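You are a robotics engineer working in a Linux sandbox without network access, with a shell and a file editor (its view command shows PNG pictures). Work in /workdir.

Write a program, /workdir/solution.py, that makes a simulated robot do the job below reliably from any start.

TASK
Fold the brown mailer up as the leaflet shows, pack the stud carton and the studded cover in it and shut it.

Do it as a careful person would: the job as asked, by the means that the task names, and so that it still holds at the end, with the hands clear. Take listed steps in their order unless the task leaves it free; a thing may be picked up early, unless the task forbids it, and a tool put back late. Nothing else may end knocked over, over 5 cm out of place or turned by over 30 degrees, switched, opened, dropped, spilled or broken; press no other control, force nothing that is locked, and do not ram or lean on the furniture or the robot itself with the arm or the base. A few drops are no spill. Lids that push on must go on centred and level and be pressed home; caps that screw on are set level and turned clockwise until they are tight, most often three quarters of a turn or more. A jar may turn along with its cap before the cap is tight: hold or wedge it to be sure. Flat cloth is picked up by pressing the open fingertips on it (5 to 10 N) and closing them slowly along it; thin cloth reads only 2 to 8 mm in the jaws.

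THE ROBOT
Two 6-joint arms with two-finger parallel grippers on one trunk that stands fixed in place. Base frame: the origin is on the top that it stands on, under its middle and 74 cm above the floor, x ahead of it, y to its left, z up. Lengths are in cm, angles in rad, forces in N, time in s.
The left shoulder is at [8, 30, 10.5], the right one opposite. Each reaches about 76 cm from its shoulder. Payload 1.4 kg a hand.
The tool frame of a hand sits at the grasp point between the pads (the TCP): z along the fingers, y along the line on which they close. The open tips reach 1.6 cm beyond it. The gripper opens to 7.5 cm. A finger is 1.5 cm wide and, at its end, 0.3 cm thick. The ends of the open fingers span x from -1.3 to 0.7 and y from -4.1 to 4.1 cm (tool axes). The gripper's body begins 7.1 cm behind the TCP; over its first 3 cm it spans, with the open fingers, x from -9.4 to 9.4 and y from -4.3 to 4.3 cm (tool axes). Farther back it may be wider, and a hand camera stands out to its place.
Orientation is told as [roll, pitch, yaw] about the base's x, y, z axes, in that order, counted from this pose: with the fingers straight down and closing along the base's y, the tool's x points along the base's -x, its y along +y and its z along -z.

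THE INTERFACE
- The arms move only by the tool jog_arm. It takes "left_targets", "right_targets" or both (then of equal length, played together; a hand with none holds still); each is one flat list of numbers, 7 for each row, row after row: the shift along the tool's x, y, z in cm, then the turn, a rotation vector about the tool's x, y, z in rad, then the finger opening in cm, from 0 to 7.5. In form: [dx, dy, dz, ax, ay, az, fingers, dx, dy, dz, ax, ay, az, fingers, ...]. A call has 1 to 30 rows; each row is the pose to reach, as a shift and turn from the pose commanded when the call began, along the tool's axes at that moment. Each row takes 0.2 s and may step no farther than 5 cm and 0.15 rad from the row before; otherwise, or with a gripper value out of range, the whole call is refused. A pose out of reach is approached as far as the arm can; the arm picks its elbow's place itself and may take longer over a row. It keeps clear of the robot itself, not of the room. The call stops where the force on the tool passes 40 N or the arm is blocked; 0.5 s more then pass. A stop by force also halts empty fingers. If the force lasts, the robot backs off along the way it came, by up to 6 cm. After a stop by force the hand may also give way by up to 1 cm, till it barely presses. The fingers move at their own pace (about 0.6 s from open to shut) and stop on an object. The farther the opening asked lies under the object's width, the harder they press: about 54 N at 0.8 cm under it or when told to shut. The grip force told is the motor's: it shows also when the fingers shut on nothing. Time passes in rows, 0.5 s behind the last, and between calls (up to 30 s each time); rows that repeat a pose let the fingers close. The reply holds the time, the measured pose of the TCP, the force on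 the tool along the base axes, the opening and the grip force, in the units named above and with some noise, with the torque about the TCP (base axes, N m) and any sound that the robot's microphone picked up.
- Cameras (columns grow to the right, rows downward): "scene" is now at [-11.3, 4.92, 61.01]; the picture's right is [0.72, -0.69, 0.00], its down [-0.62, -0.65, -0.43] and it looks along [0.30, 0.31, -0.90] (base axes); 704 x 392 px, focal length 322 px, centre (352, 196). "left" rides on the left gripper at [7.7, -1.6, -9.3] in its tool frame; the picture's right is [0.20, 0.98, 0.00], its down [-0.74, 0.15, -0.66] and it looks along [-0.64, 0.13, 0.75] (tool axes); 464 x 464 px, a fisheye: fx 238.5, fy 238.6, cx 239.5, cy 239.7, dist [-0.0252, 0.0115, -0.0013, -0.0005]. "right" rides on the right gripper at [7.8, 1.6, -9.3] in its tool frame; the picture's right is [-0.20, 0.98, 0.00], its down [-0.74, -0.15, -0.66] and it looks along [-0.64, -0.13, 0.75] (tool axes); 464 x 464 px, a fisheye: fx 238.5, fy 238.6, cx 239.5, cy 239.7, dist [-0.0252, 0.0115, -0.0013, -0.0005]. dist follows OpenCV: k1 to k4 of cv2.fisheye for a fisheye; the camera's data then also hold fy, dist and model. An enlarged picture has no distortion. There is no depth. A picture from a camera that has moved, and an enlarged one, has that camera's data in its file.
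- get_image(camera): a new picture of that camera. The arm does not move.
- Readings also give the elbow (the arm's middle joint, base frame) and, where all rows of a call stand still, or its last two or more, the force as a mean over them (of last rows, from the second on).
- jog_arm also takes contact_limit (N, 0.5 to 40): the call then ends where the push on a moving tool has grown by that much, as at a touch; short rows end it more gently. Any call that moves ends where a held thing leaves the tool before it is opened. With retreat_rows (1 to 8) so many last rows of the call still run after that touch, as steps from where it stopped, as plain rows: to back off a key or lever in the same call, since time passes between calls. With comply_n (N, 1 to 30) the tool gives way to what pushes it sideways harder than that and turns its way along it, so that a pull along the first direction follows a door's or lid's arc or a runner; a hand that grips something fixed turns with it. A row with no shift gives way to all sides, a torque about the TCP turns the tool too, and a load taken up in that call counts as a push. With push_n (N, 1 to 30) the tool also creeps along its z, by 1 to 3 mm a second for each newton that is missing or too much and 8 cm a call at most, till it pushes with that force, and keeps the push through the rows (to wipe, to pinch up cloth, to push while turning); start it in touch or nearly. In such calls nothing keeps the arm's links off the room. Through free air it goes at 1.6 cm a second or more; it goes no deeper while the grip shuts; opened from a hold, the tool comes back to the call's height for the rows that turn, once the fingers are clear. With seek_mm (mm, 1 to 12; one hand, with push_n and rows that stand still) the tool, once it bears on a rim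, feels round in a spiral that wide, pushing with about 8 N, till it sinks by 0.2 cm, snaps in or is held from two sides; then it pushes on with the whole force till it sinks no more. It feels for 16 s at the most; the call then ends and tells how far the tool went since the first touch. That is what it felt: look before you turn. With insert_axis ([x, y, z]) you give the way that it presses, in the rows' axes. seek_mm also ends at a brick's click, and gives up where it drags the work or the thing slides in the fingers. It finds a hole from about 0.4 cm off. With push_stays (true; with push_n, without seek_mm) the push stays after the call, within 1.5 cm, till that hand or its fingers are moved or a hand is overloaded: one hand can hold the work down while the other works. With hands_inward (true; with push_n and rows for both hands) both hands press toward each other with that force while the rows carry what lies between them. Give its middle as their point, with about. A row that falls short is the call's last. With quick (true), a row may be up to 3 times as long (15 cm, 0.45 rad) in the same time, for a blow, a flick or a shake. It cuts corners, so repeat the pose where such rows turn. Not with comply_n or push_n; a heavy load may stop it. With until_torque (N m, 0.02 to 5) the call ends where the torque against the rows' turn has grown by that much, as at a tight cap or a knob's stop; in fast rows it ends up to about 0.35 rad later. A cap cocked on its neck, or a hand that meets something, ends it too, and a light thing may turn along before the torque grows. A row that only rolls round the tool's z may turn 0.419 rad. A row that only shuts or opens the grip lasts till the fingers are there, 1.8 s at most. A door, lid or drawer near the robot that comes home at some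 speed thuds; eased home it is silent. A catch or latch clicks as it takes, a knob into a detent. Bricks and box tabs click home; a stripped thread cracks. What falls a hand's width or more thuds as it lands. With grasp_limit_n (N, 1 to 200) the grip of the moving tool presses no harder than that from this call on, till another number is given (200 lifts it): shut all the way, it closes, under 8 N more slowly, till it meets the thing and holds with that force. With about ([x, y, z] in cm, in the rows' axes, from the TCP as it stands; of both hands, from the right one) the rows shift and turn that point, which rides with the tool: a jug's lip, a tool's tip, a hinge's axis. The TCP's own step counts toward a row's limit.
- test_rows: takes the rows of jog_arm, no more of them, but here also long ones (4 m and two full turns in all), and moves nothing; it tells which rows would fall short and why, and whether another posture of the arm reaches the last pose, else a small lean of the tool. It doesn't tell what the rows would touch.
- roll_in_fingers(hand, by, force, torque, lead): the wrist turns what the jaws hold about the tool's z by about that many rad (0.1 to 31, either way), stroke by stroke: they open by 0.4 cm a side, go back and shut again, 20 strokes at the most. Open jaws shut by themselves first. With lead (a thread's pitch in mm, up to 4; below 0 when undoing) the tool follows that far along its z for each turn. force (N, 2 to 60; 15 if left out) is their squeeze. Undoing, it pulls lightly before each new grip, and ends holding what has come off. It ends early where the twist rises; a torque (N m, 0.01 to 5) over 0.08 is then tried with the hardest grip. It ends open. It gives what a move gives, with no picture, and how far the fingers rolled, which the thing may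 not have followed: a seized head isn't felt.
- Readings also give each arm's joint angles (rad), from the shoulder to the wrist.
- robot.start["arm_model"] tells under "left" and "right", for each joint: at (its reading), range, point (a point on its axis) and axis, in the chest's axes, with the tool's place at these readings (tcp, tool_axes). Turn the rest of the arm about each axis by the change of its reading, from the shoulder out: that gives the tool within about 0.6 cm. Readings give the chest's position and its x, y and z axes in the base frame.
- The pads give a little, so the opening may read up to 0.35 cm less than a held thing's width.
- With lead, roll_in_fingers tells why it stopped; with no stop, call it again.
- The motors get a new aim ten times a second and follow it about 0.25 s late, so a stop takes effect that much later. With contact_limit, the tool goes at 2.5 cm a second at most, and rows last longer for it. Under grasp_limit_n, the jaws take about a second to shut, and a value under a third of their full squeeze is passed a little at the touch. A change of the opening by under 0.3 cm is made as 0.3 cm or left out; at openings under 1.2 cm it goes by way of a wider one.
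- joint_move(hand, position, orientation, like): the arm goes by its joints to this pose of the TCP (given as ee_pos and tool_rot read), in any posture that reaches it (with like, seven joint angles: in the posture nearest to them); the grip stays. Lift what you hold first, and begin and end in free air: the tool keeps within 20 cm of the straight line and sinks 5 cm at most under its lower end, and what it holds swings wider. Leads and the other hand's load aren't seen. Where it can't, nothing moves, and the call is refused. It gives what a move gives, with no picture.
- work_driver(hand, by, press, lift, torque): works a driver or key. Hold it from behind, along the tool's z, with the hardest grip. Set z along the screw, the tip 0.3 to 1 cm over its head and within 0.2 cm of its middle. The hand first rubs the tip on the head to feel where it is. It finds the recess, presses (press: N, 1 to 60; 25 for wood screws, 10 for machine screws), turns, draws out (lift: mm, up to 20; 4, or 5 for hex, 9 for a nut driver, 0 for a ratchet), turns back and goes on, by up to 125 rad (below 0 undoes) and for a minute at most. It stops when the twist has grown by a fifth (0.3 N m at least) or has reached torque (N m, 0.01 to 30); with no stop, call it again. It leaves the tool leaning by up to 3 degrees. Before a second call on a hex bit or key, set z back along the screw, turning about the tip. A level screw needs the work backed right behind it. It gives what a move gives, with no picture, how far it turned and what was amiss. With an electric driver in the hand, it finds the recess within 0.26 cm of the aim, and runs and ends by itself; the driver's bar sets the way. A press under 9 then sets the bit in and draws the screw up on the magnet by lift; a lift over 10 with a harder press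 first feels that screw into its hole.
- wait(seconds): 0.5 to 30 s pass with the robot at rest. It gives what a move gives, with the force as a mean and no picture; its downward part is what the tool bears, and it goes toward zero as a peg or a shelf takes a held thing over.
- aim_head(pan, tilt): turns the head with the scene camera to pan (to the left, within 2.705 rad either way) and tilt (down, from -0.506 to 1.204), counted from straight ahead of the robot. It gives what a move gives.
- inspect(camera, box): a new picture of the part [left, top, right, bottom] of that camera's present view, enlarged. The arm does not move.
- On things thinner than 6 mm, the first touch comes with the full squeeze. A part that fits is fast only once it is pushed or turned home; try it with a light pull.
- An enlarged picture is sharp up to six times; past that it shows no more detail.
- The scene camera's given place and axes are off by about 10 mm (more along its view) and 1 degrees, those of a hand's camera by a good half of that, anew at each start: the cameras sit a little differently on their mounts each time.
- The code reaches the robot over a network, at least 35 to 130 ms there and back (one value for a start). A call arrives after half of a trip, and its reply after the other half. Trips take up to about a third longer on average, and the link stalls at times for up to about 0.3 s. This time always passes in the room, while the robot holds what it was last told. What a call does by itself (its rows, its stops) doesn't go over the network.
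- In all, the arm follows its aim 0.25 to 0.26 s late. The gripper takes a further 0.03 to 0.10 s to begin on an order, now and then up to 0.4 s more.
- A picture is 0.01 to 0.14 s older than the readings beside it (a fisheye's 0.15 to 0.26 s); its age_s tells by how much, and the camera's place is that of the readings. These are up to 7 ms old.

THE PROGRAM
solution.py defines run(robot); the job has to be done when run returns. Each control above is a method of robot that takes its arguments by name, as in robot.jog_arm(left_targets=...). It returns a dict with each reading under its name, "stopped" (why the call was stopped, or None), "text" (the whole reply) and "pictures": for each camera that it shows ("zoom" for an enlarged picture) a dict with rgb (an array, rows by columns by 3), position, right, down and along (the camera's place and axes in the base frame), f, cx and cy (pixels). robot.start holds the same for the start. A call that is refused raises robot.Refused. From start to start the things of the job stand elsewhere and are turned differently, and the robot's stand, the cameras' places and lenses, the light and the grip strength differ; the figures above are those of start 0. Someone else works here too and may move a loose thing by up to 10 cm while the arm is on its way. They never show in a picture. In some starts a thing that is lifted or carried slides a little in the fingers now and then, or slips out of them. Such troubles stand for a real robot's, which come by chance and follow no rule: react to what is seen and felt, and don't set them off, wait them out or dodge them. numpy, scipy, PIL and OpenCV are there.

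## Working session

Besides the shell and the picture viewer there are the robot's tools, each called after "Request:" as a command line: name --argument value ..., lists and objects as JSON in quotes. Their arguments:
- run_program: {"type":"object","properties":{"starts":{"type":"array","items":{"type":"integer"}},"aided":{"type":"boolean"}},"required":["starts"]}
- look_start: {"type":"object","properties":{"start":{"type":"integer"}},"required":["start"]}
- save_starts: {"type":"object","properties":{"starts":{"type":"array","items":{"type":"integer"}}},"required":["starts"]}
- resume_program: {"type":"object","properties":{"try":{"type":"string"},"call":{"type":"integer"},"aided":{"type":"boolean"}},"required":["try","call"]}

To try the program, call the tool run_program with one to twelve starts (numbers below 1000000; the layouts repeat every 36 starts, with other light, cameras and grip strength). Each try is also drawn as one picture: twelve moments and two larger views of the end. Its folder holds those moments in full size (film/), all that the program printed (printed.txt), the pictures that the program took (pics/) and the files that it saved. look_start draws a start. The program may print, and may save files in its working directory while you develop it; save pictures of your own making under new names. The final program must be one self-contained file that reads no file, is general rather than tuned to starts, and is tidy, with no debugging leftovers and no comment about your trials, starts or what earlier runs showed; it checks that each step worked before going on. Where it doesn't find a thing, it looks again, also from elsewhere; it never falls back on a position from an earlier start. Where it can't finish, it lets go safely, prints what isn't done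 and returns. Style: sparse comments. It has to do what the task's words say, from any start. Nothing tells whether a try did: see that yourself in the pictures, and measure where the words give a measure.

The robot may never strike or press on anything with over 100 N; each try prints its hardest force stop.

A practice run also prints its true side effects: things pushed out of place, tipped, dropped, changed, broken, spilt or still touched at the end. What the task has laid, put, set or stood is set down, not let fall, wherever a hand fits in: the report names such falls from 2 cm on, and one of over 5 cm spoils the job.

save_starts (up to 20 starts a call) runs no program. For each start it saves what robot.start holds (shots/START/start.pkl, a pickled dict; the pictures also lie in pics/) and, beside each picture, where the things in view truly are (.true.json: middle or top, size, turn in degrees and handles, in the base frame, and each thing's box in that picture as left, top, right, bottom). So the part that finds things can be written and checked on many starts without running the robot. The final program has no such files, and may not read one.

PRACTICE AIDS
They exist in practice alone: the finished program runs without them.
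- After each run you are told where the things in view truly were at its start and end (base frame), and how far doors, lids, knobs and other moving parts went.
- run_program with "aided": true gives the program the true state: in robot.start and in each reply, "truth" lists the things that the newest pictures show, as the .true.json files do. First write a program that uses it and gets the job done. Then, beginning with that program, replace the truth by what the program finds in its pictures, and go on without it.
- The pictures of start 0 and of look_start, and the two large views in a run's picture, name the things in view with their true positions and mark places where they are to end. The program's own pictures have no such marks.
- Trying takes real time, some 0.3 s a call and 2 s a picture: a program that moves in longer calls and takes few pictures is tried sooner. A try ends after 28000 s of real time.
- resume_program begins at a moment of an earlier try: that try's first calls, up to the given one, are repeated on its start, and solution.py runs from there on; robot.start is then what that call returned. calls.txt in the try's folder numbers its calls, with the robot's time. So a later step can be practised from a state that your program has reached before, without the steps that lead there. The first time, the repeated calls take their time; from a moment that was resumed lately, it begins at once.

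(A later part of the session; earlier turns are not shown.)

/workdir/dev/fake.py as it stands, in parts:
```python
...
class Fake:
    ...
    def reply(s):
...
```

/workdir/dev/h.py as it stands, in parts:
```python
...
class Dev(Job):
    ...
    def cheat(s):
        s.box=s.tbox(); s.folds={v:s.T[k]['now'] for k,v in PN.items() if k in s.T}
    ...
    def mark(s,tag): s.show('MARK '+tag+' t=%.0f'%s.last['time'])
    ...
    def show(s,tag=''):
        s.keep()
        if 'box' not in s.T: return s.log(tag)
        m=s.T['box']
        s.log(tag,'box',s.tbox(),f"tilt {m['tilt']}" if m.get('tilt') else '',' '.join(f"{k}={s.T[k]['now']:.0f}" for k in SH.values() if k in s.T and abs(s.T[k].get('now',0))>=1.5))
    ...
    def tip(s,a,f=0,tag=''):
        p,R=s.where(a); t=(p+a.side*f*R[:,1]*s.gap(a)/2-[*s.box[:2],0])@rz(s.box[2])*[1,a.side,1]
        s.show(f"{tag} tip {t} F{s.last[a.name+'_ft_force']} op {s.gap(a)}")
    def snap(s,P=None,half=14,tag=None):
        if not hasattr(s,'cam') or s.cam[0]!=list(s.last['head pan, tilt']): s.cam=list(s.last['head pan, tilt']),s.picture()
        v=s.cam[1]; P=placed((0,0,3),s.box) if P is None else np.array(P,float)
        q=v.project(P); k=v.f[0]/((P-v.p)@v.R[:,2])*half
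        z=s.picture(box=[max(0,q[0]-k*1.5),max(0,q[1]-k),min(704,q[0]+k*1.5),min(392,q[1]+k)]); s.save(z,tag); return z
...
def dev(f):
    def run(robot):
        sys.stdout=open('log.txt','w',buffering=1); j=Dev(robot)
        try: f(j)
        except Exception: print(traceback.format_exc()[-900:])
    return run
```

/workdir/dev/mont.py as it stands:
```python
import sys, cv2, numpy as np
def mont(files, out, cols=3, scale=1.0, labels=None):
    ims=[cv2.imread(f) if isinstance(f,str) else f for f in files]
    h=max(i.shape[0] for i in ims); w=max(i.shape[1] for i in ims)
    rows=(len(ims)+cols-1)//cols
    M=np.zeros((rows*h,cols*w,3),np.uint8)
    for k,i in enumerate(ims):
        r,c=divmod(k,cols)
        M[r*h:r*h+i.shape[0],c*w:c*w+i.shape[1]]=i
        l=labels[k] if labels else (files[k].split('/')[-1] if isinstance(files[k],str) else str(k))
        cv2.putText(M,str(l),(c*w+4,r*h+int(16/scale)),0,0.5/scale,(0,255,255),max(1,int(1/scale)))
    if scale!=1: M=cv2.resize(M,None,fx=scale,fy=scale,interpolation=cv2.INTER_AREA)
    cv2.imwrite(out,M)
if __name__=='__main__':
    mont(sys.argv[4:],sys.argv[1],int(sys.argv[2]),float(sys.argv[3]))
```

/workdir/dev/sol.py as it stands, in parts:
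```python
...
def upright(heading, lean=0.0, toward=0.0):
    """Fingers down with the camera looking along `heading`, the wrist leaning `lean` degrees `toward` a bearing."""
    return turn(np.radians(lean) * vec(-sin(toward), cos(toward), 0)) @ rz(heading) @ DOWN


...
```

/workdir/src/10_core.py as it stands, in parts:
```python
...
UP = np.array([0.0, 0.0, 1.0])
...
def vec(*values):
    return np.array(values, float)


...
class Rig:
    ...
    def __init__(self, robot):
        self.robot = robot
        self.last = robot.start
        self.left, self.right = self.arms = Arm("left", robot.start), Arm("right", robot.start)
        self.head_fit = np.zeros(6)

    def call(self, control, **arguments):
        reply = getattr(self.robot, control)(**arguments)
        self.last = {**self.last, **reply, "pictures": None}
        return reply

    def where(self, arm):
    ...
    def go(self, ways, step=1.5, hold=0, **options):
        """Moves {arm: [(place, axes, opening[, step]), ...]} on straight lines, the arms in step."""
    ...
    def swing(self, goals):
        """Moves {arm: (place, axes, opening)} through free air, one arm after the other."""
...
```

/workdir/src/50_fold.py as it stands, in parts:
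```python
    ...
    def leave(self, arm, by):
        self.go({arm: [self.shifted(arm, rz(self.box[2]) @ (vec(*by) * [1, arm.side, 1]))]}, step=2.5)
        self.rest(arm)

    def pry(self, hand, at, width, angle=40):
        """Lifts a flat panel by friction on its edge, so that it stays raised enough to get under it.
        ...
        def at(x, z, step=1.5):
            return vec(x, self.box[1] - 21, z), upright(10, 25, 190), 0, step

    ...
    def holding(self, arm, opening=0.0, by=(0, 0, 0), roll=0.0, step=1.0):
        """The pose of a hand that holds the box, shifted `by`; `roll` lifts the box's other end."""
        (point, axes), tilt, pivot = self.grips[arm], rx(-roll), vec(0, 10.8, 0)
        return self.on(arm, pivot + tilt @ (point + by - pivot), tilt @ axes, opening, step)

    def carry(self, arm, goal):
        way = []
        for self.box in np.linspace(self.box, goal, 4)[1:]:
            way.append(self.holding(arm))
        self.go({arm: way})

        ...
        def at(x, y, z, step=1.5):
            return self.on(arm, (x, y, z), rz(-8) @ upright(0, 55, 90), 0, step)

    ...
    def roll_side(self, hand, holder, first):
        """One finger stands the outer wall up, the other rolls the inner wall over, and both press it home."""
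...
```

```bash
cd /workdir; cat src/50_fold.py; cat dev/h.py; cat solution.py
```

```text
    def on(self, arm, point, axes, opening=0.0, step=1.5, finger=0):
        """A pose told for the left hand in the box's frame, mirrored for the right hand.

        With `finger` (1 or -1) the point is the tip of the finger on that side of the tool's y.
        """
        mirror, spin = np.diag([1.0, arm.side, 1.0]), rz(self.box[2])
        middle = vec(*point) - finger * opening / 2 * axes[:, 1]
        return placed(mirror @ middle, self.box), spin @ mirror @ axes @ mirror, opening, step

    def press(self, arm, x, y, axes, opening=0.0, above=8):
        """Holds the box down by a panel that lies on the table."""
        self.swing({arm: self.on(arm, (x, y, above), axes, opening)})
        self.go({arm: [self.on(arm, (x, y, 1), axes, opening), self.on(arm, (x, y, -1.8), axes, opening, TOUCH)]})

    def leave(self, arm, by):
        self.go({arm: [self.shifted(arm, rz(self.box[2]) @ (vec(*by) * [1, arm.side, 1]))]}, step=2.5)
        self.rest(arm)

    def pry(self, hand, at, width, angle=40):
        """Lifts a flat panel by friction on its edge, so that it stays raised enough to get under it.

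        at(out, z, lean, step) is the outer fingertip's pose, `out` counted from the panel's crease.
        """
        self.swing({hand: at(width + 0.9, 2.5, 9)})
        for _ in range(6):
            self.go({hand: [at(width + 0.9, 0.8, 9), at(width + 0.9, -0.3, 9, TOUCH), at(width - 3, -0.6, 9, TOUCH)]})
            self.tip(hand, -1, "in")
            self.go({hand: [at(width * cos(a) - 2.8, width * sin(a) - 0.4, 9 - 0.35 * a, 0.3)
                            for a in np.linspace(0, angle, 5)[1:]]})
            lag = (self.where(hand)[0] - hand.pose()[0]) @ (at(1, 0, 0)[0] - at(0, 0, 0)[0])
            self.show(f"lag {lag:.2f}")
            self.go({hand: [at(width + 0.9, width * sin(angle), 0)]})
            if lag > 1.2:  # the edge still held the finger back
                break
        self.show("pried")

    def find_table_edge(self):
        """Feels for the table's far edge with light taps beside the blank."""
        def at(x, z, step=1.5):
            return vec(x, self.box[1] - 21, z), upright(10, 25, 190), 0, step

        near, far = self.box[0] + 6, self.box[0] + 30
        self.swing({self.right: at((near + far) / 2, 4)})
        while far - near > 1:
            x = (near + far) / 2
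            self.go({self.right: [at(x, 1.5), at(x, -1.2, TOUCH)]})
            self.rep(self.right)
            near, far = (near, x) if self.where(self.right)[0][2] < -0.7 else (x, far)
            self.go({self.right: [at(x, 1.5)]})
        self.leave(self.right, (0, 0, 4))
        return near - 0.5

    def clasp(self, arm, name, point, heading, folds, opening=0.0, step=1.0, flip=1):
        """The pose with the jaws on both faces of a panel, one pad against its outer face."""
        R, t = panel_frames((0, 0, 0), folds)[name]
        along = vec(cos(heading), sin(heading), 0)
        axes = R @ np.c_[flip * np.cross(UP, along), flip * UP, along]
        return self.on(arm, R @ vec(*point, THICK / 2) + t, axes, opening, step, -flip)

    def raise_front(self):
        """Tips the blank over the table's edge to get hold of the front wall, and creases that wall."""
        hand, helper = self.left, self.right

        def wall(angle, opening=0.0, shift=(0, 0, 0), step=1.0):
            p, *rest = self.clasp(hand, "front", (-9.3, 6.5), -30, {"front": angle}, opening, step)
            return p + rz(self.box[2]) @ shift, *rest

        def flap(z, step=1.5):
            return self.on(helper, (27, 1, z), upright(-30, 35, 150), 0, step)

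        pivot = self.edge - self.box[0]
        self.swing({helper: flap(4), hand: wall(66, OPEN, (-5.6, 0, 1))})
        self.go({hand: [wall(66, OPEN, (-5.6, 0, -2.4))], helper: [flap(1)]})
        self.go({helper: [flap(THICK - 5 * (27 - pivot) / (12.3 + pivot), 0.3)]})
        self.show("tipped"); self.snap(half=20)
        self.go({hand: [wall(50, OPEN, (-1.4, 0, -2), 0.6)]})
        self.go({helper: [flap(0, 0.3), flap(5)]})
        self.show("on pad"); self.snap(half=20)
        self.go({hand: [wall(50, 3, (-1.2, 0, -1.2), 0.3), wall(50, 0, (0, 0, 0.3), 0.2)]}, hold=3)
        self.tip(hand, 0, "gripped"); self.snap(half=20)
        self.rest(helper)
        self.go({hand: [wall(angle, 0, (0, 0, 0.3)) for angle in np.linspace(50, 146, 9)]})
        self.call("wait", seconds=6)
        self.tip(hand, 0, "over"); self.snap(half=20)
        self.go({hand: [wall(angle, 0, (0, 0, 0.3)) for angle in (125, 105, 85)]})
        self.box = vec(self.box[0], -2, 0)
        self.go({hand: [wall(83, 0, (0, 0, 0.3)), wall(83), wall(83, 3, (-1.5, 0, 0)), wall(83, 3, (-1.5, 2, 5))]})
        self.show("front")
        self.folds["front"] = 83
        self.rest(hand)

    def raise_back(self):
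        """Lifts the overhanging flap to get hold of a back ear, and creases the back wall by that ear."""
        hand, helper, ear = self.left, self.right, ("back ear", 1)
        begin, end = self.box, vec(27, -9, 4)

        def wall(angle, bend, z, share=0.0, opening=0.0, out=0.0, step=1.0):
            self.box = begin + share * (end - begin)
            p, *rest = self.clasp(hand, ear, (9.3, 14.2), -114, {"back": angle, ear: bend}, opening, step, flip=-1)
            return p + rz(self.box[2]) @ vec(0.4 * out, out, z), *rest

        def flap(y, z, lean=65, step=1.5):
            return self.on(helper, (26, y, z), upright(lean - 18, lean, 160 - 1.1 * lean), 0, step)

        self.swing({helper: flap(13, 4, 50), hand: wall(12, 45, 3, opening=6, out=6)})
        self.go({helper: [flap(12, -3, 60), flap(6.5, -3), flap(6.5, 6.5, step=0.6)], hand: [wall(12, 38, -2, opening=6, out=5)]})
        self.show("lifted"); self.snap(half=24)
        self.go({hand: [wall(12, 38, -2, opening=6, step=0.6)]})
        self.show("forked")
        self.go({hand: [wall(12, 38, -1.3, opening=3, step=0.3), wall(12, 38, 1.5, step=0.3)]}, hold=3)
        self.tip(hand, 0, "gripped"); self.snap(half=24)
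        self.go({hand: [wall(35, 30, 2.3)]})
        self.show("35")
        self.folds["back"] = 35
        self.leave(helper, (0, 6, 0))
        for key in [(65, 22, 2.3), (90, 0, 2.6, 0.2), (115, -24, 1.6, 0.7), (132, -24, 0.5, 1), (148, -22, 0.3, 1)]:
            self.go({hand: [wall(*key)]})
            self.tip(hand, 0, key)
        self.call("wait", seconds=6)
        self.snap(half=24)
        self.go({hand: [wall(130, -24, 0.3, 1), wall(112, -24, 0.5, 1), wall(98, -22, 0.8, 1)]})
        self.show("back at rest")
        self.go({hand: [self.shifted(hand, 0, 4)]})
        self.folds["back"] = 82
        self.leave(hand, (2, 4, 4))
        self.show("back")

    def holding(self, arm, opening=0.0, by=(0, 0, 0), roll=0.0, step=1.0):
        """The pose of a hand that holds the box, shifted `by`; `roll` lifts the box's other end."""
        (point, axes), tilt, pivot = self.grips[arm], rx(-roll), vec(0, 10.8, 0)
        return self.on(arm, pivot + tilt @ (point + by - pivot), tilt @ axes, opening, step)

    def carry(self, arm, goal):
        way = []
        for self.box in np.linspace(self.box, goal, 4)[1:]:
            way.append(self.holding(arm))
        self.go({arm: way})

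    def let_go(self, arm):
        self.go({arm: [self.holding(arm, 4), self.holding(arm, 4, (-1, 1, 6.5), step=2)]})
        self.rest(arm)

    def hold_front(self, arm):
        self.grips[arm] = vec(-6.15, 6.5, 3), upright(-90, 25, 90)
        self.swing({arm: self.holding(arm, 5, (-0.7, 2.4, 6))})
        self.go({arm: [self.holding(arm, 5, (-0.7, 0, 0.5)), self.holding(arm, 0, (0, 0, 0.5), step=0.4)]}, hold=2)
        self.folds["front"] = 90
        self.tip(arm, 0, "held")

    def prop_back(self, arm):
        """Pushes the sagging back wall upright, so that its ears stay below the side walls' tops."""
        def at(x, y, z, step=1.5):
            return self.on(arm, (x, y, z), rz(-8) @ upright(0, 55, 90), 0, step)

        self.swing({arm: at(12, 16, 8)})
        self.go({arm: [at(12, 8.5, 8), at(8, 8.5, 8), at(6.5, 8.5, 8, 0.4)]})
        self.folds["back"] = 90
        self.tip(arm, 0, "propped")

    def fold_ears(self, hand):
        sweeps = {("back ear", 8.6): {-35: (45, 37, 84), 60: (48, 40, 82), 145: (53, 47, 100)},
                  ("front ear", -8.6): {-35: (-7, 35, 142), 60: (11, 38, 140), 145: (20, 38, 112)}}
        for (kind, x), postures in sweeps.items():
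            def at(angle, up=0.0, step=1.0):
                R, t = panel_frames((0, 0, 0), {**self.folds, (kind, 1): angle})[kind, 1]
                return self.on(hand, R @ vec(x, 14.3, -0.5) + t + up * vec(0, 0.7, 1),
                               upright(*between(angle, postures)), 0, step)

            self.swing({hand: at(-35, 4)})
            self.go({hand: [at(angle) for angle in np.linspace(-35, 145, 10)]})
            self.call("wait", seconds=5)
            self.tip(hand, 0, kind)
            self.go({hand: [at(110), at(85), at(60, 1), at(60, 5, 2)]})
            self.folds[kind, hand.side] = 80
            self.show(kind)

    def roll_side(self, hand, holder, first):
        """One finger stands the outer wall up, the other rolls the inner wall over, and both press it home."""
        def at(y, z, lean, opening=0.0, step=1.0):
            return self.on(hand, (-0.8, y, z), rx(-lean) @ ry(-np.interp(y, (11, 21), (36, 12))) @ DOWN, opening, step, 1)

        self.swing({hand: at(26, 3.5, 48)})
        self.go({holder: [self.holding(holder, roll=11, step=0.3)]})
        self.show("rolled"); self.snap(half=18)
        self.go({hand: [at(24.5, 1.2, 48), at(21.5, 1.2, 48)]})
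        self.go({hand: [at(20.5, 4.5, 48)], holder: [self.holding(holder, step=0.3)]})
        self.show("under")
        self.go({hand: [at(20, 4.5, 50, 4), at(16.5, 4.5, 52, 6), at(11, 4.5, 52, 6)]})
        self.tip(hand, 1, "up")
        self.go({hand: [at(11, 4.5, 33, 5.7, 0.5)]})
        self.tip(hand, 1, "caged"); self.snap(half=18)
        if first:
            self.let_go(holder)
            self.show("free")
            self.prop_back(holder)
            self.snap(half=18)
        self.go({hand: [at(11.1, 4.5, 12, 5.6, 0.5), at(11.1, 3.5, 0, 4.7, 0.5)]})
        self.tip(hand, 1, "backed")
        self.go({hand: [at(11.1, 2.2, 0, 3.5, 0.3), at(11.1, 1.4, 0, 2.3, 0.3)]})
        self.tip(hand, 1, "low")
        self.go({hand: [at(10.5, 1.5, 0, 0, 0.2)]}, hold=2)
        self.tip(hand, 1, "squeezed")
        self.go({hand: [at(10.5, 0.8, 0, 0, 0.2)]}, hold=2)
        self.tip(hand, 1, "pressed")
        self.go({hand: [at(11.1, 1.5, 0, 1.3, 0.2)]}, hold=2)
        self.tip(hand, 1, "eased")
        self.grips[hand] = vec(-0.8, 10.5, 1.5), upright(0, 36, 180)
import sys,glob,pickle,hashlib,os,time,traceback,importlib
sys.path.insert(0,'/workdir/dev')
_src=''.join(open(f).read() for f in sorted(glob.glob('/workdir/src/*.py')))
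if not os.path.exists('/workdir/dev/sol.py') or open('/workdir/dev/sol.py').read()!=_src:
    open(f'/workdir/dev/sol.{os.getpid()}','w').write(_src); os.replace(f'/workdir/dev/sol.{os.getpid()}','/workdir/dev/sol.py')
sys.dont_write_bytecode=True; importlib.invalidate_caches()
import sol
from sol import *
np.set_printoptions(precision=2,suppress=True,linewidth=200)
SH={'front wall':'FW','back wall':'BW','left front ear':'lFE','right front ear':'rFE','left back ear':'lBE','right back ear':'rBE','left outer wall':'lOW','right outer wall':'rOW','left wall top':'lWT','right wall top':'rWT','left inner wall':'lIW','right inner wall':'rIW','lid':'LID','left lid wing':'lWG','right lid wing':'rWG','tuck flap':'FLAP','brown mailer':'box'}
PN={'FW':'front','BW':'back','LID':'lid','FLAP':'flap',**{c+a:(b,g) for c,g in(('l',1),('r',-1)) for a,b in dict(FE='front ear',BE='back ear',OW='outer',WT='top',IW='inner',WG='wing').items()}}
def key(r): return hashlib.md5(repr([r['time'],list(r['left_joint angles']),list(r['right_joint angles'])]).encode()).hexdigest()[:12]
def _gs(s):
    return {k:v for k,v in s.__dict__.items() if not (isinstance(v,np.ndarray) and v.size>5000)}
View.__getstate__=_gs
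class Dev(Job):
    def __init__(s,robot,state=None):
        if 'arm_model' in robot.start and robot.start['time']<0.5:
            super().__init__(robot); s.n=0; s.T={}; s.truth(robot.start)
        else:
            f=f'/workdir/states/{key(robot.start)}.pkl'
            if state or not os.path.exists(f):
                st=os.getcwd().split('start')[-1]
                c=[(abs(float(g.split('_')[-1][:-4])-robot.start['time']),-os.path.getmtime(g),g) for g in glob.glob(f'/workdir/states/s{st}_*.pkl')]
                f=min(c)[2]; print('nearest state',f,robot.start['time'])
            s.__dict__.update(pickle.load(open(f,'rb'))); s.robot=robot; s.last=robot.start
            for k in ('folds','things','grips'): s.__dict__.setdefault(k,{})
            for a in s.arms: a.easy=np.clip(a.limits, [-1.3, -0.6, 0.8, -1.3, 0.5, -2], [1.3, 1.3, 2.8, 1.5, 2.6, 2])
    def truth(s,r):
        for t in r.get('truth') or []:
            n=t['name'].replace('brown mailer ',''); s.T[SH.get(n,n)]=t
    def call(s,c,**a):
        s.n+=1; r=super().call(c,**a); s.truth(r)
        if r['stopped']: print(f'   [{s.n}] STOP',r['stopped'])
        elif c=='jog_arm':
            x=[l for l in r['text'].split('\n') if l and not l.startswith(('left_','right_','time','chest','head','left joint','right joint','stops so','hardest'))]
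            if x and x!=getattr(s,'_x',None): print(f'   [{s.n}] TXT',str(x)[:400])
            s._x=x
        return r
    def cheat(s):
        s.box=s.tbox(); s.folds={v:s.T[k]['now'] for k,v in PN.items() if k in s.T}
    def play(s,rows,*a,**k):
        n=max(map(len,rows.values())); c=t=99
        for i in range(n):
            L,R=[x.balls(*rows[x][min(i,len(rows[x])-1)]) if x in rows else x.balls() for x in s.arms]
            c=min(c,(cdist(L[:,:3],R[:,:3])-L[:,3:]-R[:,3]).min()); B=np.vstack([L,R]); t=min(t,(norm(B[:,:2])-B[:,3]).min()-TRUNK_RADIUS)
        if c<5 or t<.5: print(f'   [{s.n+1}] TIGHT arms {c:.1f} trunk {t:.1f}')
        return super().play(rows,*a,**k)
    def log(s,*a): print(f'[{s.n}]',*a)
    def keep(s):
        if 'start' not in os.getcwd(): return
        d={k:v for k,v in s.__dict__.items() if k not in('robot','last','snap')}
        f=f'/workdir/states/{key(s.last)}.pkl'; pickle.dump(d,open(f,'wb'))
        g=f"/workdir/states/s{os.getcwd().split('start')[-1]}_{s.last['time']}.pkl"
        if os.path.lexists(g): os.remove(g)
        os.symlink(f,g)
    def mark(s,tag): s.show('MARK '+tag+' t=%.0f'%s.last['time'])
    def tbox(s):
        m=s.T['box']; return vec(*m['centre'][:2],wrap(m['yaw']+90))
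    def show(s,tag=''):
        s.keep()
        if 'box' not in s.T: return s.log(tag)
        m=s.T['box']
        s.log(tag,'box',s.tbox(),f"tilt {m['tilt']}" if m.get('tilt') else '',' '.join(f"{k}={s.T[k]['now']:.0f}" for k in SH.values() if k in s.T and abs(s.T[k].get('now',0))>=1.5))
    def rep(s,a):
        p,R=s.where(a); c,C=a.pose()
        print(f'     {a.name[0]} p',p,'dp',p-c,'dR',np.degrees(turn_of(R@C.T)).round(1),'F',s.last[a.name+'_ft_force'],'op',s.gap(a))
    def tip(s,a,f=0,tag=''):
        p,R=s.where(a); t=(p+a.side*f*R[:,1]*s.gap(a)/2-[*s.box[:2],0])@rz(s.box[2])*[1,a.side,1]
        s.show(f"{tag} tip {t} F{s.last[a.name+'_ft_force']} op {s.gap(a)}")
    def snap(s,P=None,half=14,tag=None):
        if not hasattr(s,'cam') or s.cam[0]!=list(s.last['head pan, tilt']): s.cam=list(s.last['head pan, tilt']),s.picture()
        v=s.cam[1]; P=placed((0,0,3),s.box) if P is None else np.array(P,float)
        q=v.project(P); k=v.f[0]/((P-v.p)@v.R[:,2])*half
        z=s.picture(box=[max(0,q[0]-k*1.5),max(0,q[1]-k),min(704,q[0]+k*1.5),min(392,q[1]+k)]); s.save(z,tag); return z
    def save(s,v,tag=None):
        cv2.imwrite(f'v{s.n:03d}{tag or ""}.png',(v.rgb if isinstance(v,View) else v)[...,::-1])
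def dev(f):
    def run(robot):
        sys.stdout=open('log.txt','w',buffering=1); j=Dev(robot)
        try: f(j)
        except Exception: print(traceback.format_exc()[-900:])
    return run
import sys; sys.path.insert(0,'/workdir/dev')
from h import *
def main(j):
    L,R=j.arms; hand=L
    def at(y, z, opening=0.0, step=0.2, back=36,lean=0):
        return j.on(hand, (-0.8, y, z), rx(-lean)@ry(-back) @ DOWN, opening, step)
    def t(tag):
        j.tip(L,0,tag); print('      ',[j.T[k]['now'] for k in('lOW','lWT','lIW','FW','BW')],j.last['left_finger_force'])
    j.cheat()
    j.go({hand: [at(10.3, 2.5, 0)]}, hold=2); t('full'); j.cheat()
    for f in (6,9,12):
        j.go({hand: [at(10.5, 2.5, 1.3),at(10.5, 4, 1.3,.5)]}, hold=1); t('ease')
        j.go({hand: [at(10.5, 4, 0,1)]}, hold=6, grasp_limit_n=f); t(f)
        j.go({hand: [at(10.5, 0, 0)]}, hold=2); t('down')
    j.go({hand: [at(10.5, 2.5, 2.5,1)]}); t('open')
    j.leave(R,(4,5,0)); t('unpropped'); j.cheat(); j.hold_front(R); t('front')
    j.let_go(R); t('free')
run=dev(main)
```

```bash
cd /workdir; cat dev/fake.py dev/dry.py dev/des.py dev/s_prep.py dev/last.sh
```

```text
# rough offline stand-in for the robot (own MuJoCo model), for dry runs and move design
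import mujoco, pickle, copy
from h import *
from mont import mont
S0=pickle.load(open('/workdir/shots/0/start.pkl','rb'))
def f(v,s=.01): return ' '.join('%.6g'%(x*s) for x in np.ravel(v))
class Fake:
    class Refused(Exception): pass
    def __init__(s,box=(23,0,0),mu=0.5,muf=0.72,items=((19,47,67),(2,53,-77)),angles={},edge=37,low=0,homes=None):
        s.A={h:Arm(h,S0) for h in('left','right')};mesh=[]
        def M(v,extra=''):
            mesh.append(f'<mesh name="m{len(mesh)}" vertex="{f(v)}"/>');return f'<geom type="mesh" mesh="m{len(mesh)-1}" {extra}/>'
        def B(lo,hi,extra=''): return f'<geom type="box" pos="{f((vec(*lo)+hi)/2)}" size="{f(abs(vec(*hi)-lo)/2)}" {extra}/>'
        C=lambda n:f'name="{n}" class="card"'
        R_=lambda n,x0,x1,y0,y1:B((x0,y0,0),(x1,y1,.3),C(n))
        P_=lambda n,pts:M([(x,y,z) for x,y in pts for z in(0,.3)],C(n))
        def J(n,p,ax,L,g,kids=''): return f'<body name="{n}"><joint name="{n}" pos="{f([*p,.15])}" axis="{f(ax,1)}" stiffness="{.0046*L}" damping="{.0003*L}" armature="2e-5" range="{-140 if n[1:] in("FE","BE","WG") else low} 140" solreflimit="0.004 1"/>{g}{kids}</body>'
        LR=(('l',1),('r',-1))
        def ears(t,e): return ''.join(J(c+t,(0,10.49*g),(g,0,0),5.5,P_(c+t,[(e*x,g*y) for x,y in[(12.05,10.5),(11.8,13.74),(10.46,16.24),(6.88,16.24),(6.48,15.85),(6.48,10.5)]])) for c,g in LR)
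        wings=''.join(J(c+'WG',(0,9.7*g),(g,0,0),11,P_(c+'WG',[(x,g*y) for x,y in[(12.6,9.7),(12.75,10.67),(13.35,11.8),(14.25,12.7),(15.9,13.85),(17.65,14.85),(21.8,14.85),(23.62,9.7)]])) for c,g in LR)
        flap=J('FLAP',(24.26,0),(0,-1,0),18.4,P_('FLAP',[(x,g*y) for g in(1,-1) for x,y in[(24.26,9.22),(27.5,9.22),(28.6,8.93),(29.4,8.12),(29.7,7)]]))
        sides=''.join(J(c+'OW',(0,10.83*g),(g,0,0),12.3,R_(c+'OW',-6.24,6.24,10.83*g,16.94*g),J(c+'WT',(0,16.94*g),(g,0,0),11.8,R_(c+'WT',-5.9,5.9,16.94*g,17.6*g),J(c+'IW',(0,17.6*g),(g,0,0),11.8,R_(c+'IW',-5.75,5.75,17.6*g,23.5*g)))) for c,g in LR)
        body=f'<body name="box" pos="{f([box[0],box[1],0])}" euler="0 0 {box[2]}"><freejoint/>'+R_('floor',-6.15,6.15,-10.83,10.83)+J('FW',(-6.15,0),(0,1,0),21,R_('FW',-12.28,-6.15,-10.49,10.49),ears('FE',-1))+J('BW',(6.15,0),(0,-1,0),21,R_('BW',6.15,12.24,-10.49,10.49),ears('BE',1)+J('LID',(12.24,0),(0,-1,0),19.4,R_('LID',12.24,24.26,-9.7,9.7),wings+flap))+sides+'</body>'
        for n,it,sz,col in zip(('carton','cover'),items,((8.5,5,2),(7.8,5.4,1.8)),('.1 .25 .7 1','.9 .9 .9 1')):
            body+=f'<body name="{n}" pos="{f([it[0],it[1],sz[2]/2+(it[3] if len(it)>3 else 0)])}" euler="0 0 {it[2]}"><freejoint/><geom name="{n}" type="box" size="{f(sz,.005)}" mass=".04" rgba="{col}" friction=".5"/></body>'
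        act='';eq=''
        for h,a in s.A.items():
            c=h[0];T=lambda v:(np.array(v,float)-TIP)@a.R0.T+a.p0
            G=lambda n:f'name="{c}.{n}" contype="{4 if c=="l" else 8}" conaffinity="{11 if c=="l" else 7}" friction="{muf}" rgba=".15 .15 .15 1" mass=".1" condim="4"'
            bx=lambda x,y,z:T([(i,j,k) for i in x for j in y for k in z])
            cap=lambda p,q,r,n:f'<geom type="capsule" fromto="{f([p,q])}" size="{r/100}" {G(n)}/>'
            p=a.points
            ax=a.axes;knee=p[2]+.06*(p[3]-p[2])+.22*np.cross(p[3]-p[2],ax[2]);hub=p[5]+3.7*ax[5]
            g=[cap(p[0],p[1],3,'sh'),cap(p[1],p[2],3.4,'upper'),cap(p[2],knee,4.5,'elbow')+cap(knee,p[3],3.4,'fore'),cap(p[3],hub,3.4,'w1')+cap(hub,hub+7.7*ax[4],3.3,'wm'),cap(hub,p[5],2.9,'w2'),
               M(bx((-9.6,.5),(-4.3,4.3),(-8.7,-6.6)),G('palm'))+cap(T([-4.45,0,-10]),T([-4.45,0,-14]),2.9,'motor')+M(bx((7,9.6),(-1.7*a.side-1.3,-1.7*a.side+1.3),(-12.3,-9.6)),G('cam'))+cap(T([-2,0,-12.4]),T([7,-1.6*a.side,-11.3]),.6,'stalk')]
            for i in range(6):
                body+=f'<body gravcomp="1"><joint name="{c}{i}" pos="{f(p[i])}" axis="{f(a.axes[i],1)}" damping="{[5,5,5,1.5,1.5,1][i]}" armature=".03" frictionloss="{[.35,.63,.84,.1,.16,.07][i]}" solimpfriction=".99 .999 .001"/>{g[i]}'
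                act+=f'<position joint="{c}{i}" kp="{[80,80,80,20,20,10][i]}"/>'
            for k,sg in enumerate((1,-1)):
                sec=[(-.65,1.6,.3),(-4.1,-2.3,1.35),(-6,-3.7,2.1),(-10.2,-5.3,2.9),(-10.2,-6.6,2.9)]
                v=''.join(M(T([(x,sg*y,z) for x0,z,t in sec[u:u+2] for x in(.55,x0) for y in(0,t)]),G("f%d%s"%(k,"'"*u)).replace('mass=".1"','mass=".025"')) for u in range(4))
                body+=f'<body gravcomp="1"><joint name="{c}f{k}" type="slide" axis="{f(a.R0[:,1]*sg,1)}" damping="300" range="0 .0375"/>{v}</body>'
            act+=f'<position joint="{c}f0" kp="20000" forcerange="-100 100"/>';eq+=f'<joint joint1="{c}f0" joint2="{c}f1" solref=".004 1" solimp=".99 .999 .001"/>'
            body+='</body>'*6
        for c in 'lr':
            for n in('OW','WT','IW'): eq+=f'<joint name="e{c}{n}" joint1="{c}{n}" polycoef="1.5708 0 0 0 0" active="false" solref=".01 1"/>'
        s.m=m=mujoco.MjModel.from_xml_string(f'<mujoco><option timestep=".002" integrator="implicitfast" cone="elliptic" impratio="3"/><default><geom solref=".004 1" solimp=".95 .99 .001"/><default class="card"><geom density="90" friction="{mu}" rgba=".8 .62 .42 1"/></default></default><asset>{"".join(mesh)}</asset><worldbody>'+B((-30,-70,-3),(edge,80,0),f'name="table" friction=".7" rgba=".62 .62 .64 1"')+f'<geom name="trunk" type="cylinder" size=".025 .25" pos="0 0 .25" contype="2" conaffinity="0" rgba=".1 .1 .1 1"/><geom type="plane" pos="0 0 -.74" size="3 3 1" rgba=".5 .5 .5 1"/>{body}</worldbody><equality>{eq}</equality><actuator>{act}</actuator></mujoco>')
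        s.d=d=mujoco.MjData(m);s.N=[n for n in SH.values() if n!='box'];s.ix=np.array([m.joint(n).qposadr[0] for n in s.N])
        for n,v in angles.items():
            v=v if isinstance(v,tuple) else (v,v);i=m.joint(n).qposadr[0];d.qpos[i],m.qpos_spring[i]=np.radians(v)
        s.q={};s.cmd={};s.op={}
        for k,(h,a) in enumerate(s.A.items()):
            s.q[h]=a.zero.copy() if not homes else a.solve(*Job.rest_pose(None,a)[:2])[0]
            s.cmd[h]=a.chain(s.q[h])[:2];s.op[h]=7.5;i=m.joint(h[0]+'0').qposadr[0];d.qpos[i:i+6]=d.ctrl[7*k:7*k+6]=s.q[h]-a.zero;d.qpos[i+6:i+8]=d.ctrl[7*k+6]=.0375
        s.head=[0,1.1];s.hits={};s.film=[];s.every=None;s.sound='';mujoco.mj_forward(m,d);s.step(.2,d.ctrl.copy())
        s.start={**s.reply(),'arm_model':S0['arm_model'],'time':0}
    def step(s,T,ctrl):
        m,d=s.m,s.d;c0=d.ctrl.copy();n=int(round(T/.02));F=np.zeros(6)
        for i in range(n):
            d.ctrl[:]=c0+(ctrl-c0)*(i+1)/n;mujoco.mj_step(m,d,10)
            th=d.qpos[s.ix];r=m.qpos_spring[s.ix];r=np.where(th>r,np.maximum(r,.55*(th-.122)),np.minimum(r,th+.384));r+=np.maximum(.63*(th-.122)-r,0)*.02/3*(th>r);m.qpos_spring[s.ix]=r
            for c in 'lr':
                a=np.cumsum([d.joint(c+n).qpos[0] for n in('OW','WT','IW')])
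                if abs(10.83+np.cos(a)@[6.11,.66,5.9]-10.2)<.2 and abs(a[2]-4.71)<.15 and not d.eq_active[m.equality(f'e{c}OW').id]:
                    s.sound='click'
                    for n_ in('OW','WT','IW'): d.eq_active[m.equality(f'e{c}{n_}').id]=1
            if i%3==0:
                for k in np.nonzero((m.geom_contype[d.contact.geom]>2).any(1))[0]:
                    mujoco.mj_contactForce(m,d,int(k),F);key='/'.join(sorted((m.geom(int(g)).name for g in d.contact.geom[k]),key=lambda x:'.' not in x));s.hits[key]=max(s.hits.get(key,0),F[0])
            if s.every and round(d.time/.02)%round(s.every/.02)==0: s.film.append((d.time,d.qpos.copy()))
    def reply(s):
        d=s.d;r={'stopped':None,'text':s.sound,'time':round(d.time,2),'chest position':S0['chest position'],'head pan, tilt':s.head};s.sound=''
        for h,a in s.A.items():
            i=s.m.joint(h[0]+'0').qposadr[0];q=d.qpos[i:i+6]+a.zero;p,R=a.chain(q)[:2]
            r.update({h+'_joint angles':np.insert(q,2,0),h+'_ee_pos':p-R@TIP,h+'_tool_rot':Rotation.from_matrix(R@DOWN).as_euler('xyz'),h+'_opening':round(100*(d.qpos[i+6]+d.qpos[i+7]),2),h+'_ft_force':[0,0,0]})
        r['truth']=[{'name':n,'now':round(np.degrees(d.joint(n).qpos[0]),1)} for n in s.N]
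        for n,b,o in(('box','box',-90),('stud carton','carton',0),('studded cover','cover',0)):
            R=d.body(b).xmat.reshape(3,3);r['truth'].append({'name':n,'centre':(d.body(b).xpos*100).round(1),'yaw':round(bearing(R[:,0])+o,1),'tilt':round(np.degrees(np.arccos(min(1,R[2,2]))))})
        return r
    def jog_arm(s,left_targets=None,right_targets=None,grasp_limit_n=None,**k):
        T={h:np.reshape(t,(-1,7)) for h,t in(('left',left_targets),('right',right_targets)) if t is not None};c0=dict(s.cmd)
        for h,t in T.items():
            z=np.vstack([np.zeros(7),t]);Rs=Rotation.from_rotvec(z[:,3:6])
            if norm(np.diff(z[:,:3],axis=0)).max()>5 or (Rs[:-1].inv()*Rs[1:]).magnitude().max()>.15 or len(t)>30: raise s.Refused('step')
            if grasp_limit_n: s.m.actuator_forcerange[6+7*(h=='right')]=vec(-2,2)*min(grasp_limit_n,50)
        for i in range(len(t)):
            ctrl=s.d.ctrl.copy()
            for h,t in T.items():
                a=s.A[h];p0,R0=c0[h];R=R0@turn(t[i,3:6]);p=p0+R0@(t[i,:3]-TIP)+R@TIP;s.cmd[h]=p,R
                s.q[h],_=a.solve(p,R,s.q[h]);o=7*(h=='right');ctrl[o:o+6]=s.q[h]-a.zero;ctrl[o+6]=t[i,6]/200
            s.step(.2,ctrl)
        s.step(.5,ctrl);return s.reply()
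    def test_rows(s,**k): return {'stopped':None,'text':'ok'}
    def wait(s,seconds): s.step(seconds,s.d.ctrl.copy());return s.reply()
    def aim_head(s,pan,tilt): s.head=[pan,tilt];return s.reply()
    def render(s,p,R,rays,d=None):
        d=d or s.d;h,w=rays.shape[:2];v=unit(rays)@R.T;g=np.zeros(h*w,np.int32);t=np.zeros(h*w);n=np.zeros(h*w*3)
        mujoco.mj_multiRay(s.m,d,np.array(p,float)/100,v.ravel(),None,1,-1,g,t,n,h*w,5.)
        n=n.reshape(-1,3);sh=.55+.3*np.abs(n@unit([-.3,.4,.85]))+.15*np.abs((n*v.reshape(-1,3)).sum(1))
        return (s.m.geom_rgba[g,:3]*sh[:,None]*255*(g>=0)[:,None]).astype(np.uint8).reshape(h,w,3),g.reshape(h,w)
    def get_image(s,camera,box=None):
        if camera=='scene':
            R=rz(np.degrees(s.head[0]))@ry(np.degrees(s.head[1]))@np.array([[0,0,1],[-1,0,0],[0,-1,0]]);p=vec(-9.5,0,61);c={'f':300.,'cx':352,'cy':196};w,h=704,392
            if box is not None:
                k=min(704/(box[2]-box[0]),704/(box[3]-box[1]));w,h=int((box[2]-box[0])*k),int((box[3]-box[1])*k);c={'f':300*k,'cx':(352-box[0])*k,'cy':(196-box[1])*k}
            u,v=np.meshgrid(np.arange(w)+.5,np.arange(h)+.5);rays=np.dstack([(u-c['cx'])/c['f'],(v-c['cy'])/c['f'],u*0+1])
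        else:
            a=s.A[camera];c0=S0['pictures'][camera];p0,R0=a.reading(S0);p1,R1=a.reading(s.reply())
            p=p1+R1@R0.T@(c0['position']-p0);R=R1@R0.T@np.c_[c0['right'],c0['down'],c0['along']];c={'f':238.,'cx':232,'cy':232,'model':'fisheye','dist':[0,0,0,0]}
            u,v=np.meshgrid(np.arange(464)-231.5,np.arange(464)-231.5);r=np.hypot(u,v);rays=np.dstack([u/r*np.sin(r/238),v/r*np.sin(r/238),np.cos(r/238)])
            s.m.geom(camera[0]+'.cam').rgba[3]=0
        c.update(rgb=s.render(p,R,rays)[0],position=p,right=R[:,0],down=R[:,1],along=R[:,2]);s.m.geom_rgba[:,3]=1
        return {'stopped':None,'text':'','pictures':{'zoom' if box is not None else camera:c}}
    def inspect(s,camera,box): return s.get_image(camera,box)
    def view(s,az=180,el=40,at=(23,0,5),half=20,size=(300,240),qpos=None):
        d=s.d
        if qpos is not None: d=mujoco.MjData(s.m);d.qpos[:]=qpos;mujoco.mj_forward(s.m,d)
        R=rz(az+180)@ry(el)@np.array([[0,0,1],[-1,0,0],[0,-1,0]]);u,v=np.meshgrid(np.arange(size[0])-size[0]/2,np.arange(size[1])-size[1]/2);F=size[0]/2/half*90
        hide=[s.m.geom(n).id for n in('trunk','l.sh','r.sh','l.upper','r.upper','l.elbow','r.elbow')];c=s.m.geom_rgba.copy();s.m.geom_rgba[s.m.geom_contype==4]=[.4,.6,.9,1];s.m.geom_rgba[s.m.geom_contype==8]=[.5,.8,.5,1];s.m.geom_rgba[hide,3]=0
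        im,g=s.render(vec(*at)-90*R[:,2],R,np.dstack([u/F,v/F,u*0+1]),d);s.m.geom_rgba[:]=c
        im[1:,1:][(g[1:,1:]!=g[:-1,1:])|(g[1:,1:]!=g[1:,:-1])]//=2;return im[...,::-1].copy()
    def strip(s,views,n=8,cols=4,t0=0,t1=1e9,out='/workdir/viz/a.png'):
        F=[x for x in s.film if t0<=x[0]<=t1];F=[F[i] for i in np.linspace(0,len(F)-1,n).astype(int)]
        mont([s.view(qpos=q,**v) for v in views for t,q in F],out,cols,1,['%.1f'%t for v in views for t,q in F])
class Dry(Dev):
    def mark(s,tag): s.show(tag)
    def snap(s,*a,**k): pass
    def save(s,*a,**k): pass
    def show(s,tag=''):
        super().show('t=%.1f '%s.last['time']+tag);h=s.robot.hits
        if h: print('        hits',' '.join(f'{k}:{v:.1f}' for k,v in h.items() if v>.02))
        h.clear()
def dry(**k):
    r=Fake(homes=True,**k);r.every=.2;j=Dry(r);j.cheat();return r,j
import sys; sys.path[:0]=['/workdir/dev','/workdir']
from fake import *
import solution
os.chdir('/tmp')
r,j=dry(**eval('dict(%s)'%(sys.argv[1] if len(sys.argv)>1 else '')))
try: solution.main(j)
finally: j.show('end')
from fake import *
import itertools
class P0: start=S0
J=Job(P0); J.box=vec(24.5,0,0); L,Rr=J.arms
def ik(a,pose):
    q,m=a.solve(*pose[:2]); return q,m,np.degrees(np.minimum(q-a.limits[0],a.limits[1]-q).min())
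def B(a,pose): return a.balls(ik(a,pose)[0],pose[2])
def gapb(A,C): return (cdist(A[:,:3],C[:,:3])-A[:,3:]-C[:,3]).min()
def trunk(A): return (norm(A[:,:2])-A[:,3]).min()-TRUNK_RADIUS
def panels(A,folds,skip=2):
    fr=panel_frames(J.box,folds)
    return {n:gapb(A[skip:],lifted(p@fr[n][0].T+fr[n][1],.15)) for n,p in PANEL_POINTS.items()}
def table(b,edge=99):
    dx=b[:,0]-edge;z=b[:,2]
    return (np.where((dx>0)&(z>0),np.hypot(dx,z),np.maximum(dx,z))-b[:,3])
def own(arm,b): return gapb(b[:36],np.array([[*arm.base[:2],z,5] for z in(2,6,10)]))
def rate(arm,ps,folds,edge=99,skip=4,q=None):
    q,m=arm.solve(*ps[:2],q);b=arm.balls(q,ps[2]);pn=panels(b,folds,skip)
    return q,m,np.degrees(np.minimum(q-arm.limits[0],arm.limits[1]-q).min()),table(b,edge)[skip:].min(),trunk(b),own(arm,b),pn
def tell(tag,arm,ps,folds,edge=99,skip=4,q=None):
    q,m,l,t,tr,o,pn=rate(arm,ps,folds,edge,skip,q)
    print(tag,'q',np.degrees(q).round(),f'miss {m:.1f} lim {l:.0f} table {t:.1f} trunk {tr:.1f} own {o:.1f}',{k:round(float(v),1) for k,v in pn.items() if v<.7});return q
def hlt(R):
    u=-R[:,2];lean=np.degrees(np.arccos(u[2]));tw=bearing(u);H=turn(np.radians(lean)*vec(-sin(tw),cos(tw),0)).T@R@DOWN
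    return round(bearing(H[:,0])),round(lean),round(tw)
def design(keys,arm=L,edge=99,opening=0,finger=0,skip=4,others=None,R0=None,smooth=1.,want=.8,lim=.4,show=True):
    """keys: (tip, folds, ignore[, extra(R)])"""
    K=[]
    for k in keys:
        fr=panel_frames(J.box,k[1]);K.append(np.vstack([p@fr[n][0].T+fr[n][1] for n,p in PANEL_POINTS.items() if n not in k[2]]))
    def one(q,i):
        k=keys[i];p,R=arm.pose(q);b=arm.balls(q,opening);H=lambda x:np.maximum(x,0)
        r=[5*(p+finger*opening/2*R[:,1]-placed(k[0],J.box)),8*H(lim-np.minimum(q-arm.limits[0],arm.limits[1]-q)),H(np.where(b[:,3]>2,3,1.)-table(b,edge))[skip:],
           1.5*H(np.minimum(b[:,3]*want,2)-(cdist(b[:,:3],K[i]).min(1)-b[:,3]))[skip:],H(2-(norm(b[:,:2])-b[:,3]-TRUNK_RADIUS)),[H(4-own(arm,b))],[.3*(1+R[2,2])]]
        if others is not None: r.append(H(2.5-((cdist(b[:,:3],others[:,:3])-others[:,3]).min(1)-b[:,3])))
        if len(k)>3: r.append(np.atleast_1d(k[3](R)))
        return np.concatenate(r)
    q=None;Q=[]
    for k in keys: q,_=arm.solve(placed(k[0],J.box),upright(*(R0 or(0,30,90))),q);Q.append(q)
    for it in range(4):
        for i in (range(len(keys)) if it%2==0 else range(len(keys))[::-1]):
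            nb=[Q[j] for j in((i-1,) if it==0 else(i-1,i+1)) if 0<=j<len(keys)]
            Q[i]=least_squares(lambda q:np.concatenate([one(q,i)]+[smooth*(q-n) for n in nb]),Q[i] if it or not i else Q[i-1],max_nfev=30).x
    cost=sum((one(q,i)**2).sum() for i,q in enumerate(Q))
    if show:
        for k,q in zip(keys,Q):
            o=hlt(rz(-J.box[2])@arm.pose(q)[1]);tell(f'{np.round(k[0],1)} {o}',arm,J.on(arm,k[0],upright(*o),opening,1,finger),k[1],edge,skip,q)
        print('cost',round(cost,1))
    return cost,Q
import sys; sys.path.insert(0,'/workdir/dev')
from h import *
def main(j):
    j.rest(); j.locate_blank(); j.show(f'{j.box}')
    for a in j.arms: j.survey(a,5)
    j.calibrate(); j.mark(f'{j.box}'); print(j.left.fit,j.right.fit,j.head_fit,j.res[42:].std(),len(j.sightings),sep='\n')
    j.square_blank()
    for a in j.arms: j.survey(a,7)
    j.calibrate(); j.mark(f'{j.box}'); print(j.left.fit,j.right.fit,j.head_fit,j.res[42:].std(),len(j.sightings),sep='\n')
    j.snap(half=25)
run=dev(main)
cd /workdir; n=$(ls runs | sort -V | tail -1 | cut -d_ -f1)
for d in runs/${n}_*; do echo "== $d"; tail -n ${T:-70} $d/log.txt | cut -c1-260; done
f=$(ls runs/${n}_*/v*.png 2>/dev/null); [ -n "$f" ] && python3 dev/mont.py viz/a.png ${1:-3} ${2:-0.6} $f; true
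```

View /workdir/start0/pics/000_scene.png

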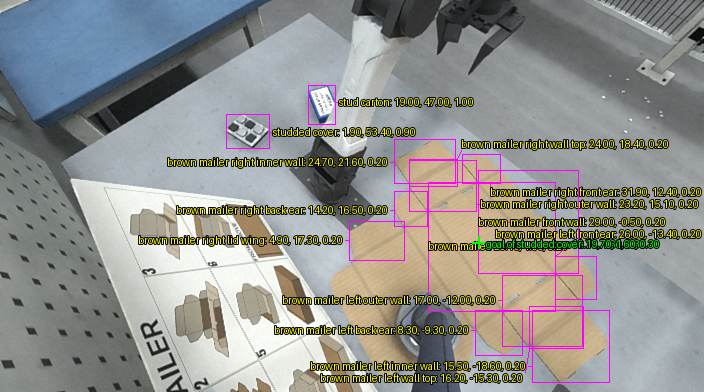

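```bash
cd /workdir; python3 - <<'E'
import re
s=open('src/50_fold.py').read()
i=s.index('    def pry(');k=s.index('    def find_table_edge')
s=s[:i]+s[k:]
i=s.index('        self.go({hand: [at(10.5, 0.8, 0, 0, 0.2)]}, hold=2)')
s=s[:i]+'''        self.grips[hand] = vec(-0.8, 10.5, 2.5), upright(0, 36, 180)
        self.seat_tabs(hand, clicks)

    def seat_tabs(self, hand, clicks):
        """Slides the lightly shut jaws down the doubled wall until its tabs click into the floor."""
        for force in (6, 5, 7, 6, 5):
            if self.clicks > clicks:
                break
            self.go({hand: [self.holding(hand, 1.3, step=0.2), self.holding(hand, 1.3, 1.5 * UP, step=0.5)]}, hold=1)
            self.go({hand: [self.holding(hand, 0, 1.5 * UP)]}, hold=6, grasp_limit_n=force)
            self.tip(hand, 0, f"light {self.last[hand.name + '_finger_force']}")
            self.go({hand: [self.holding(hand, 0, -2.5 * UP, step=0.2)]}, hold=2)
            self.tip(hand, 0, f"slid {self.clicks}")
        self.go({hand: [self.holding(hand, 2.5, -UP), self.holding(hand, 2.5)]}, grasp_limit_n=200)
        self.go({hand: [self.holding(hand, step=0.3)]}, hold=2)
        self.folds.update({(kind, hand.side): 90 for kind in ("outer", "top", "inner", "front ear", "back ear")})
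        self.tip(hand, 0, f"held {self.last[hand.name + '_finger_force']}")
'''
s=s.replace('''        self.swing({hand: at(26, 3.5, 48)})
''','''        clicks = self.clicks
        self.swing({hand: at(26, 3.5, 48)})
''')
open('src/50_fold.py','w').write(s)
s=open('src/10_core.py').read()
s=s.replace('''        self.head_fit = np.zeros(6)
''','''        self.head_fit = np.zeros(6)
        self.clicks = 0
''')
s=s.replace('''        self.last = {**self.last, **reply, "pictures": None}
''','''        self.last = {**self.last, **reply, "pictures": None}
        self.clicks += str(reply.get("heard")).count("click")
''')
open('src/10_core.py','w').write(s)
s=open('dev/h.py').read()
s=s.replace("            for a in s.arms: a.easy","            s.__dict__.setdefault('clicks',0)\n            for a in s.arms: a.easy")
open('dev/h.py','w').write(s)
s=open('dev/fake.py').read()
s=s.replace("'text':s.sound,","'text':'','heard':s.sound,")
open('dev/fake.py','w').write(s)
E
cat > solution.py <<'E'
import sys; sys.path.insert(0,'/workdir/dev')
from h import *
def main(j):
    L,R=j.arms
    j.cheat(); j.grips[L] = vec(-0.8, 10.5, 2.5), upright(0, 36, 180)
    j.seat_tabs(L,-1)
    j.leave(R,(4,5,0)); j.show('left')
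    j.carry(L,vec(27,7,8)); j.mark('carried')
    j.roll_side(R,L,False); j.mark('done'); j.snap(half=18)
run=dev(main)
E
cat runs/051_*/calls.txt | sed -n 228,234p | cut -c1-150
```

```text
228 538.3 s jog_arm
229 540.5 s jog_arm
230 542.8 s jog_arm
231 547.8 s jog_arm
232 551.8 s jog_arm
233 554.0 s jog_arm
234 558.9 s jog_arm
```

Request:
resume_program --try "051" --call 231 --aided true

```text
refused: try: one of 040_start13, 041_start13, 042_start13, 043_start13, 044_start13, 045_start13, 046_start13, 047_start13, 048_start13, 049_start13, 050_start13, 051_start13
```

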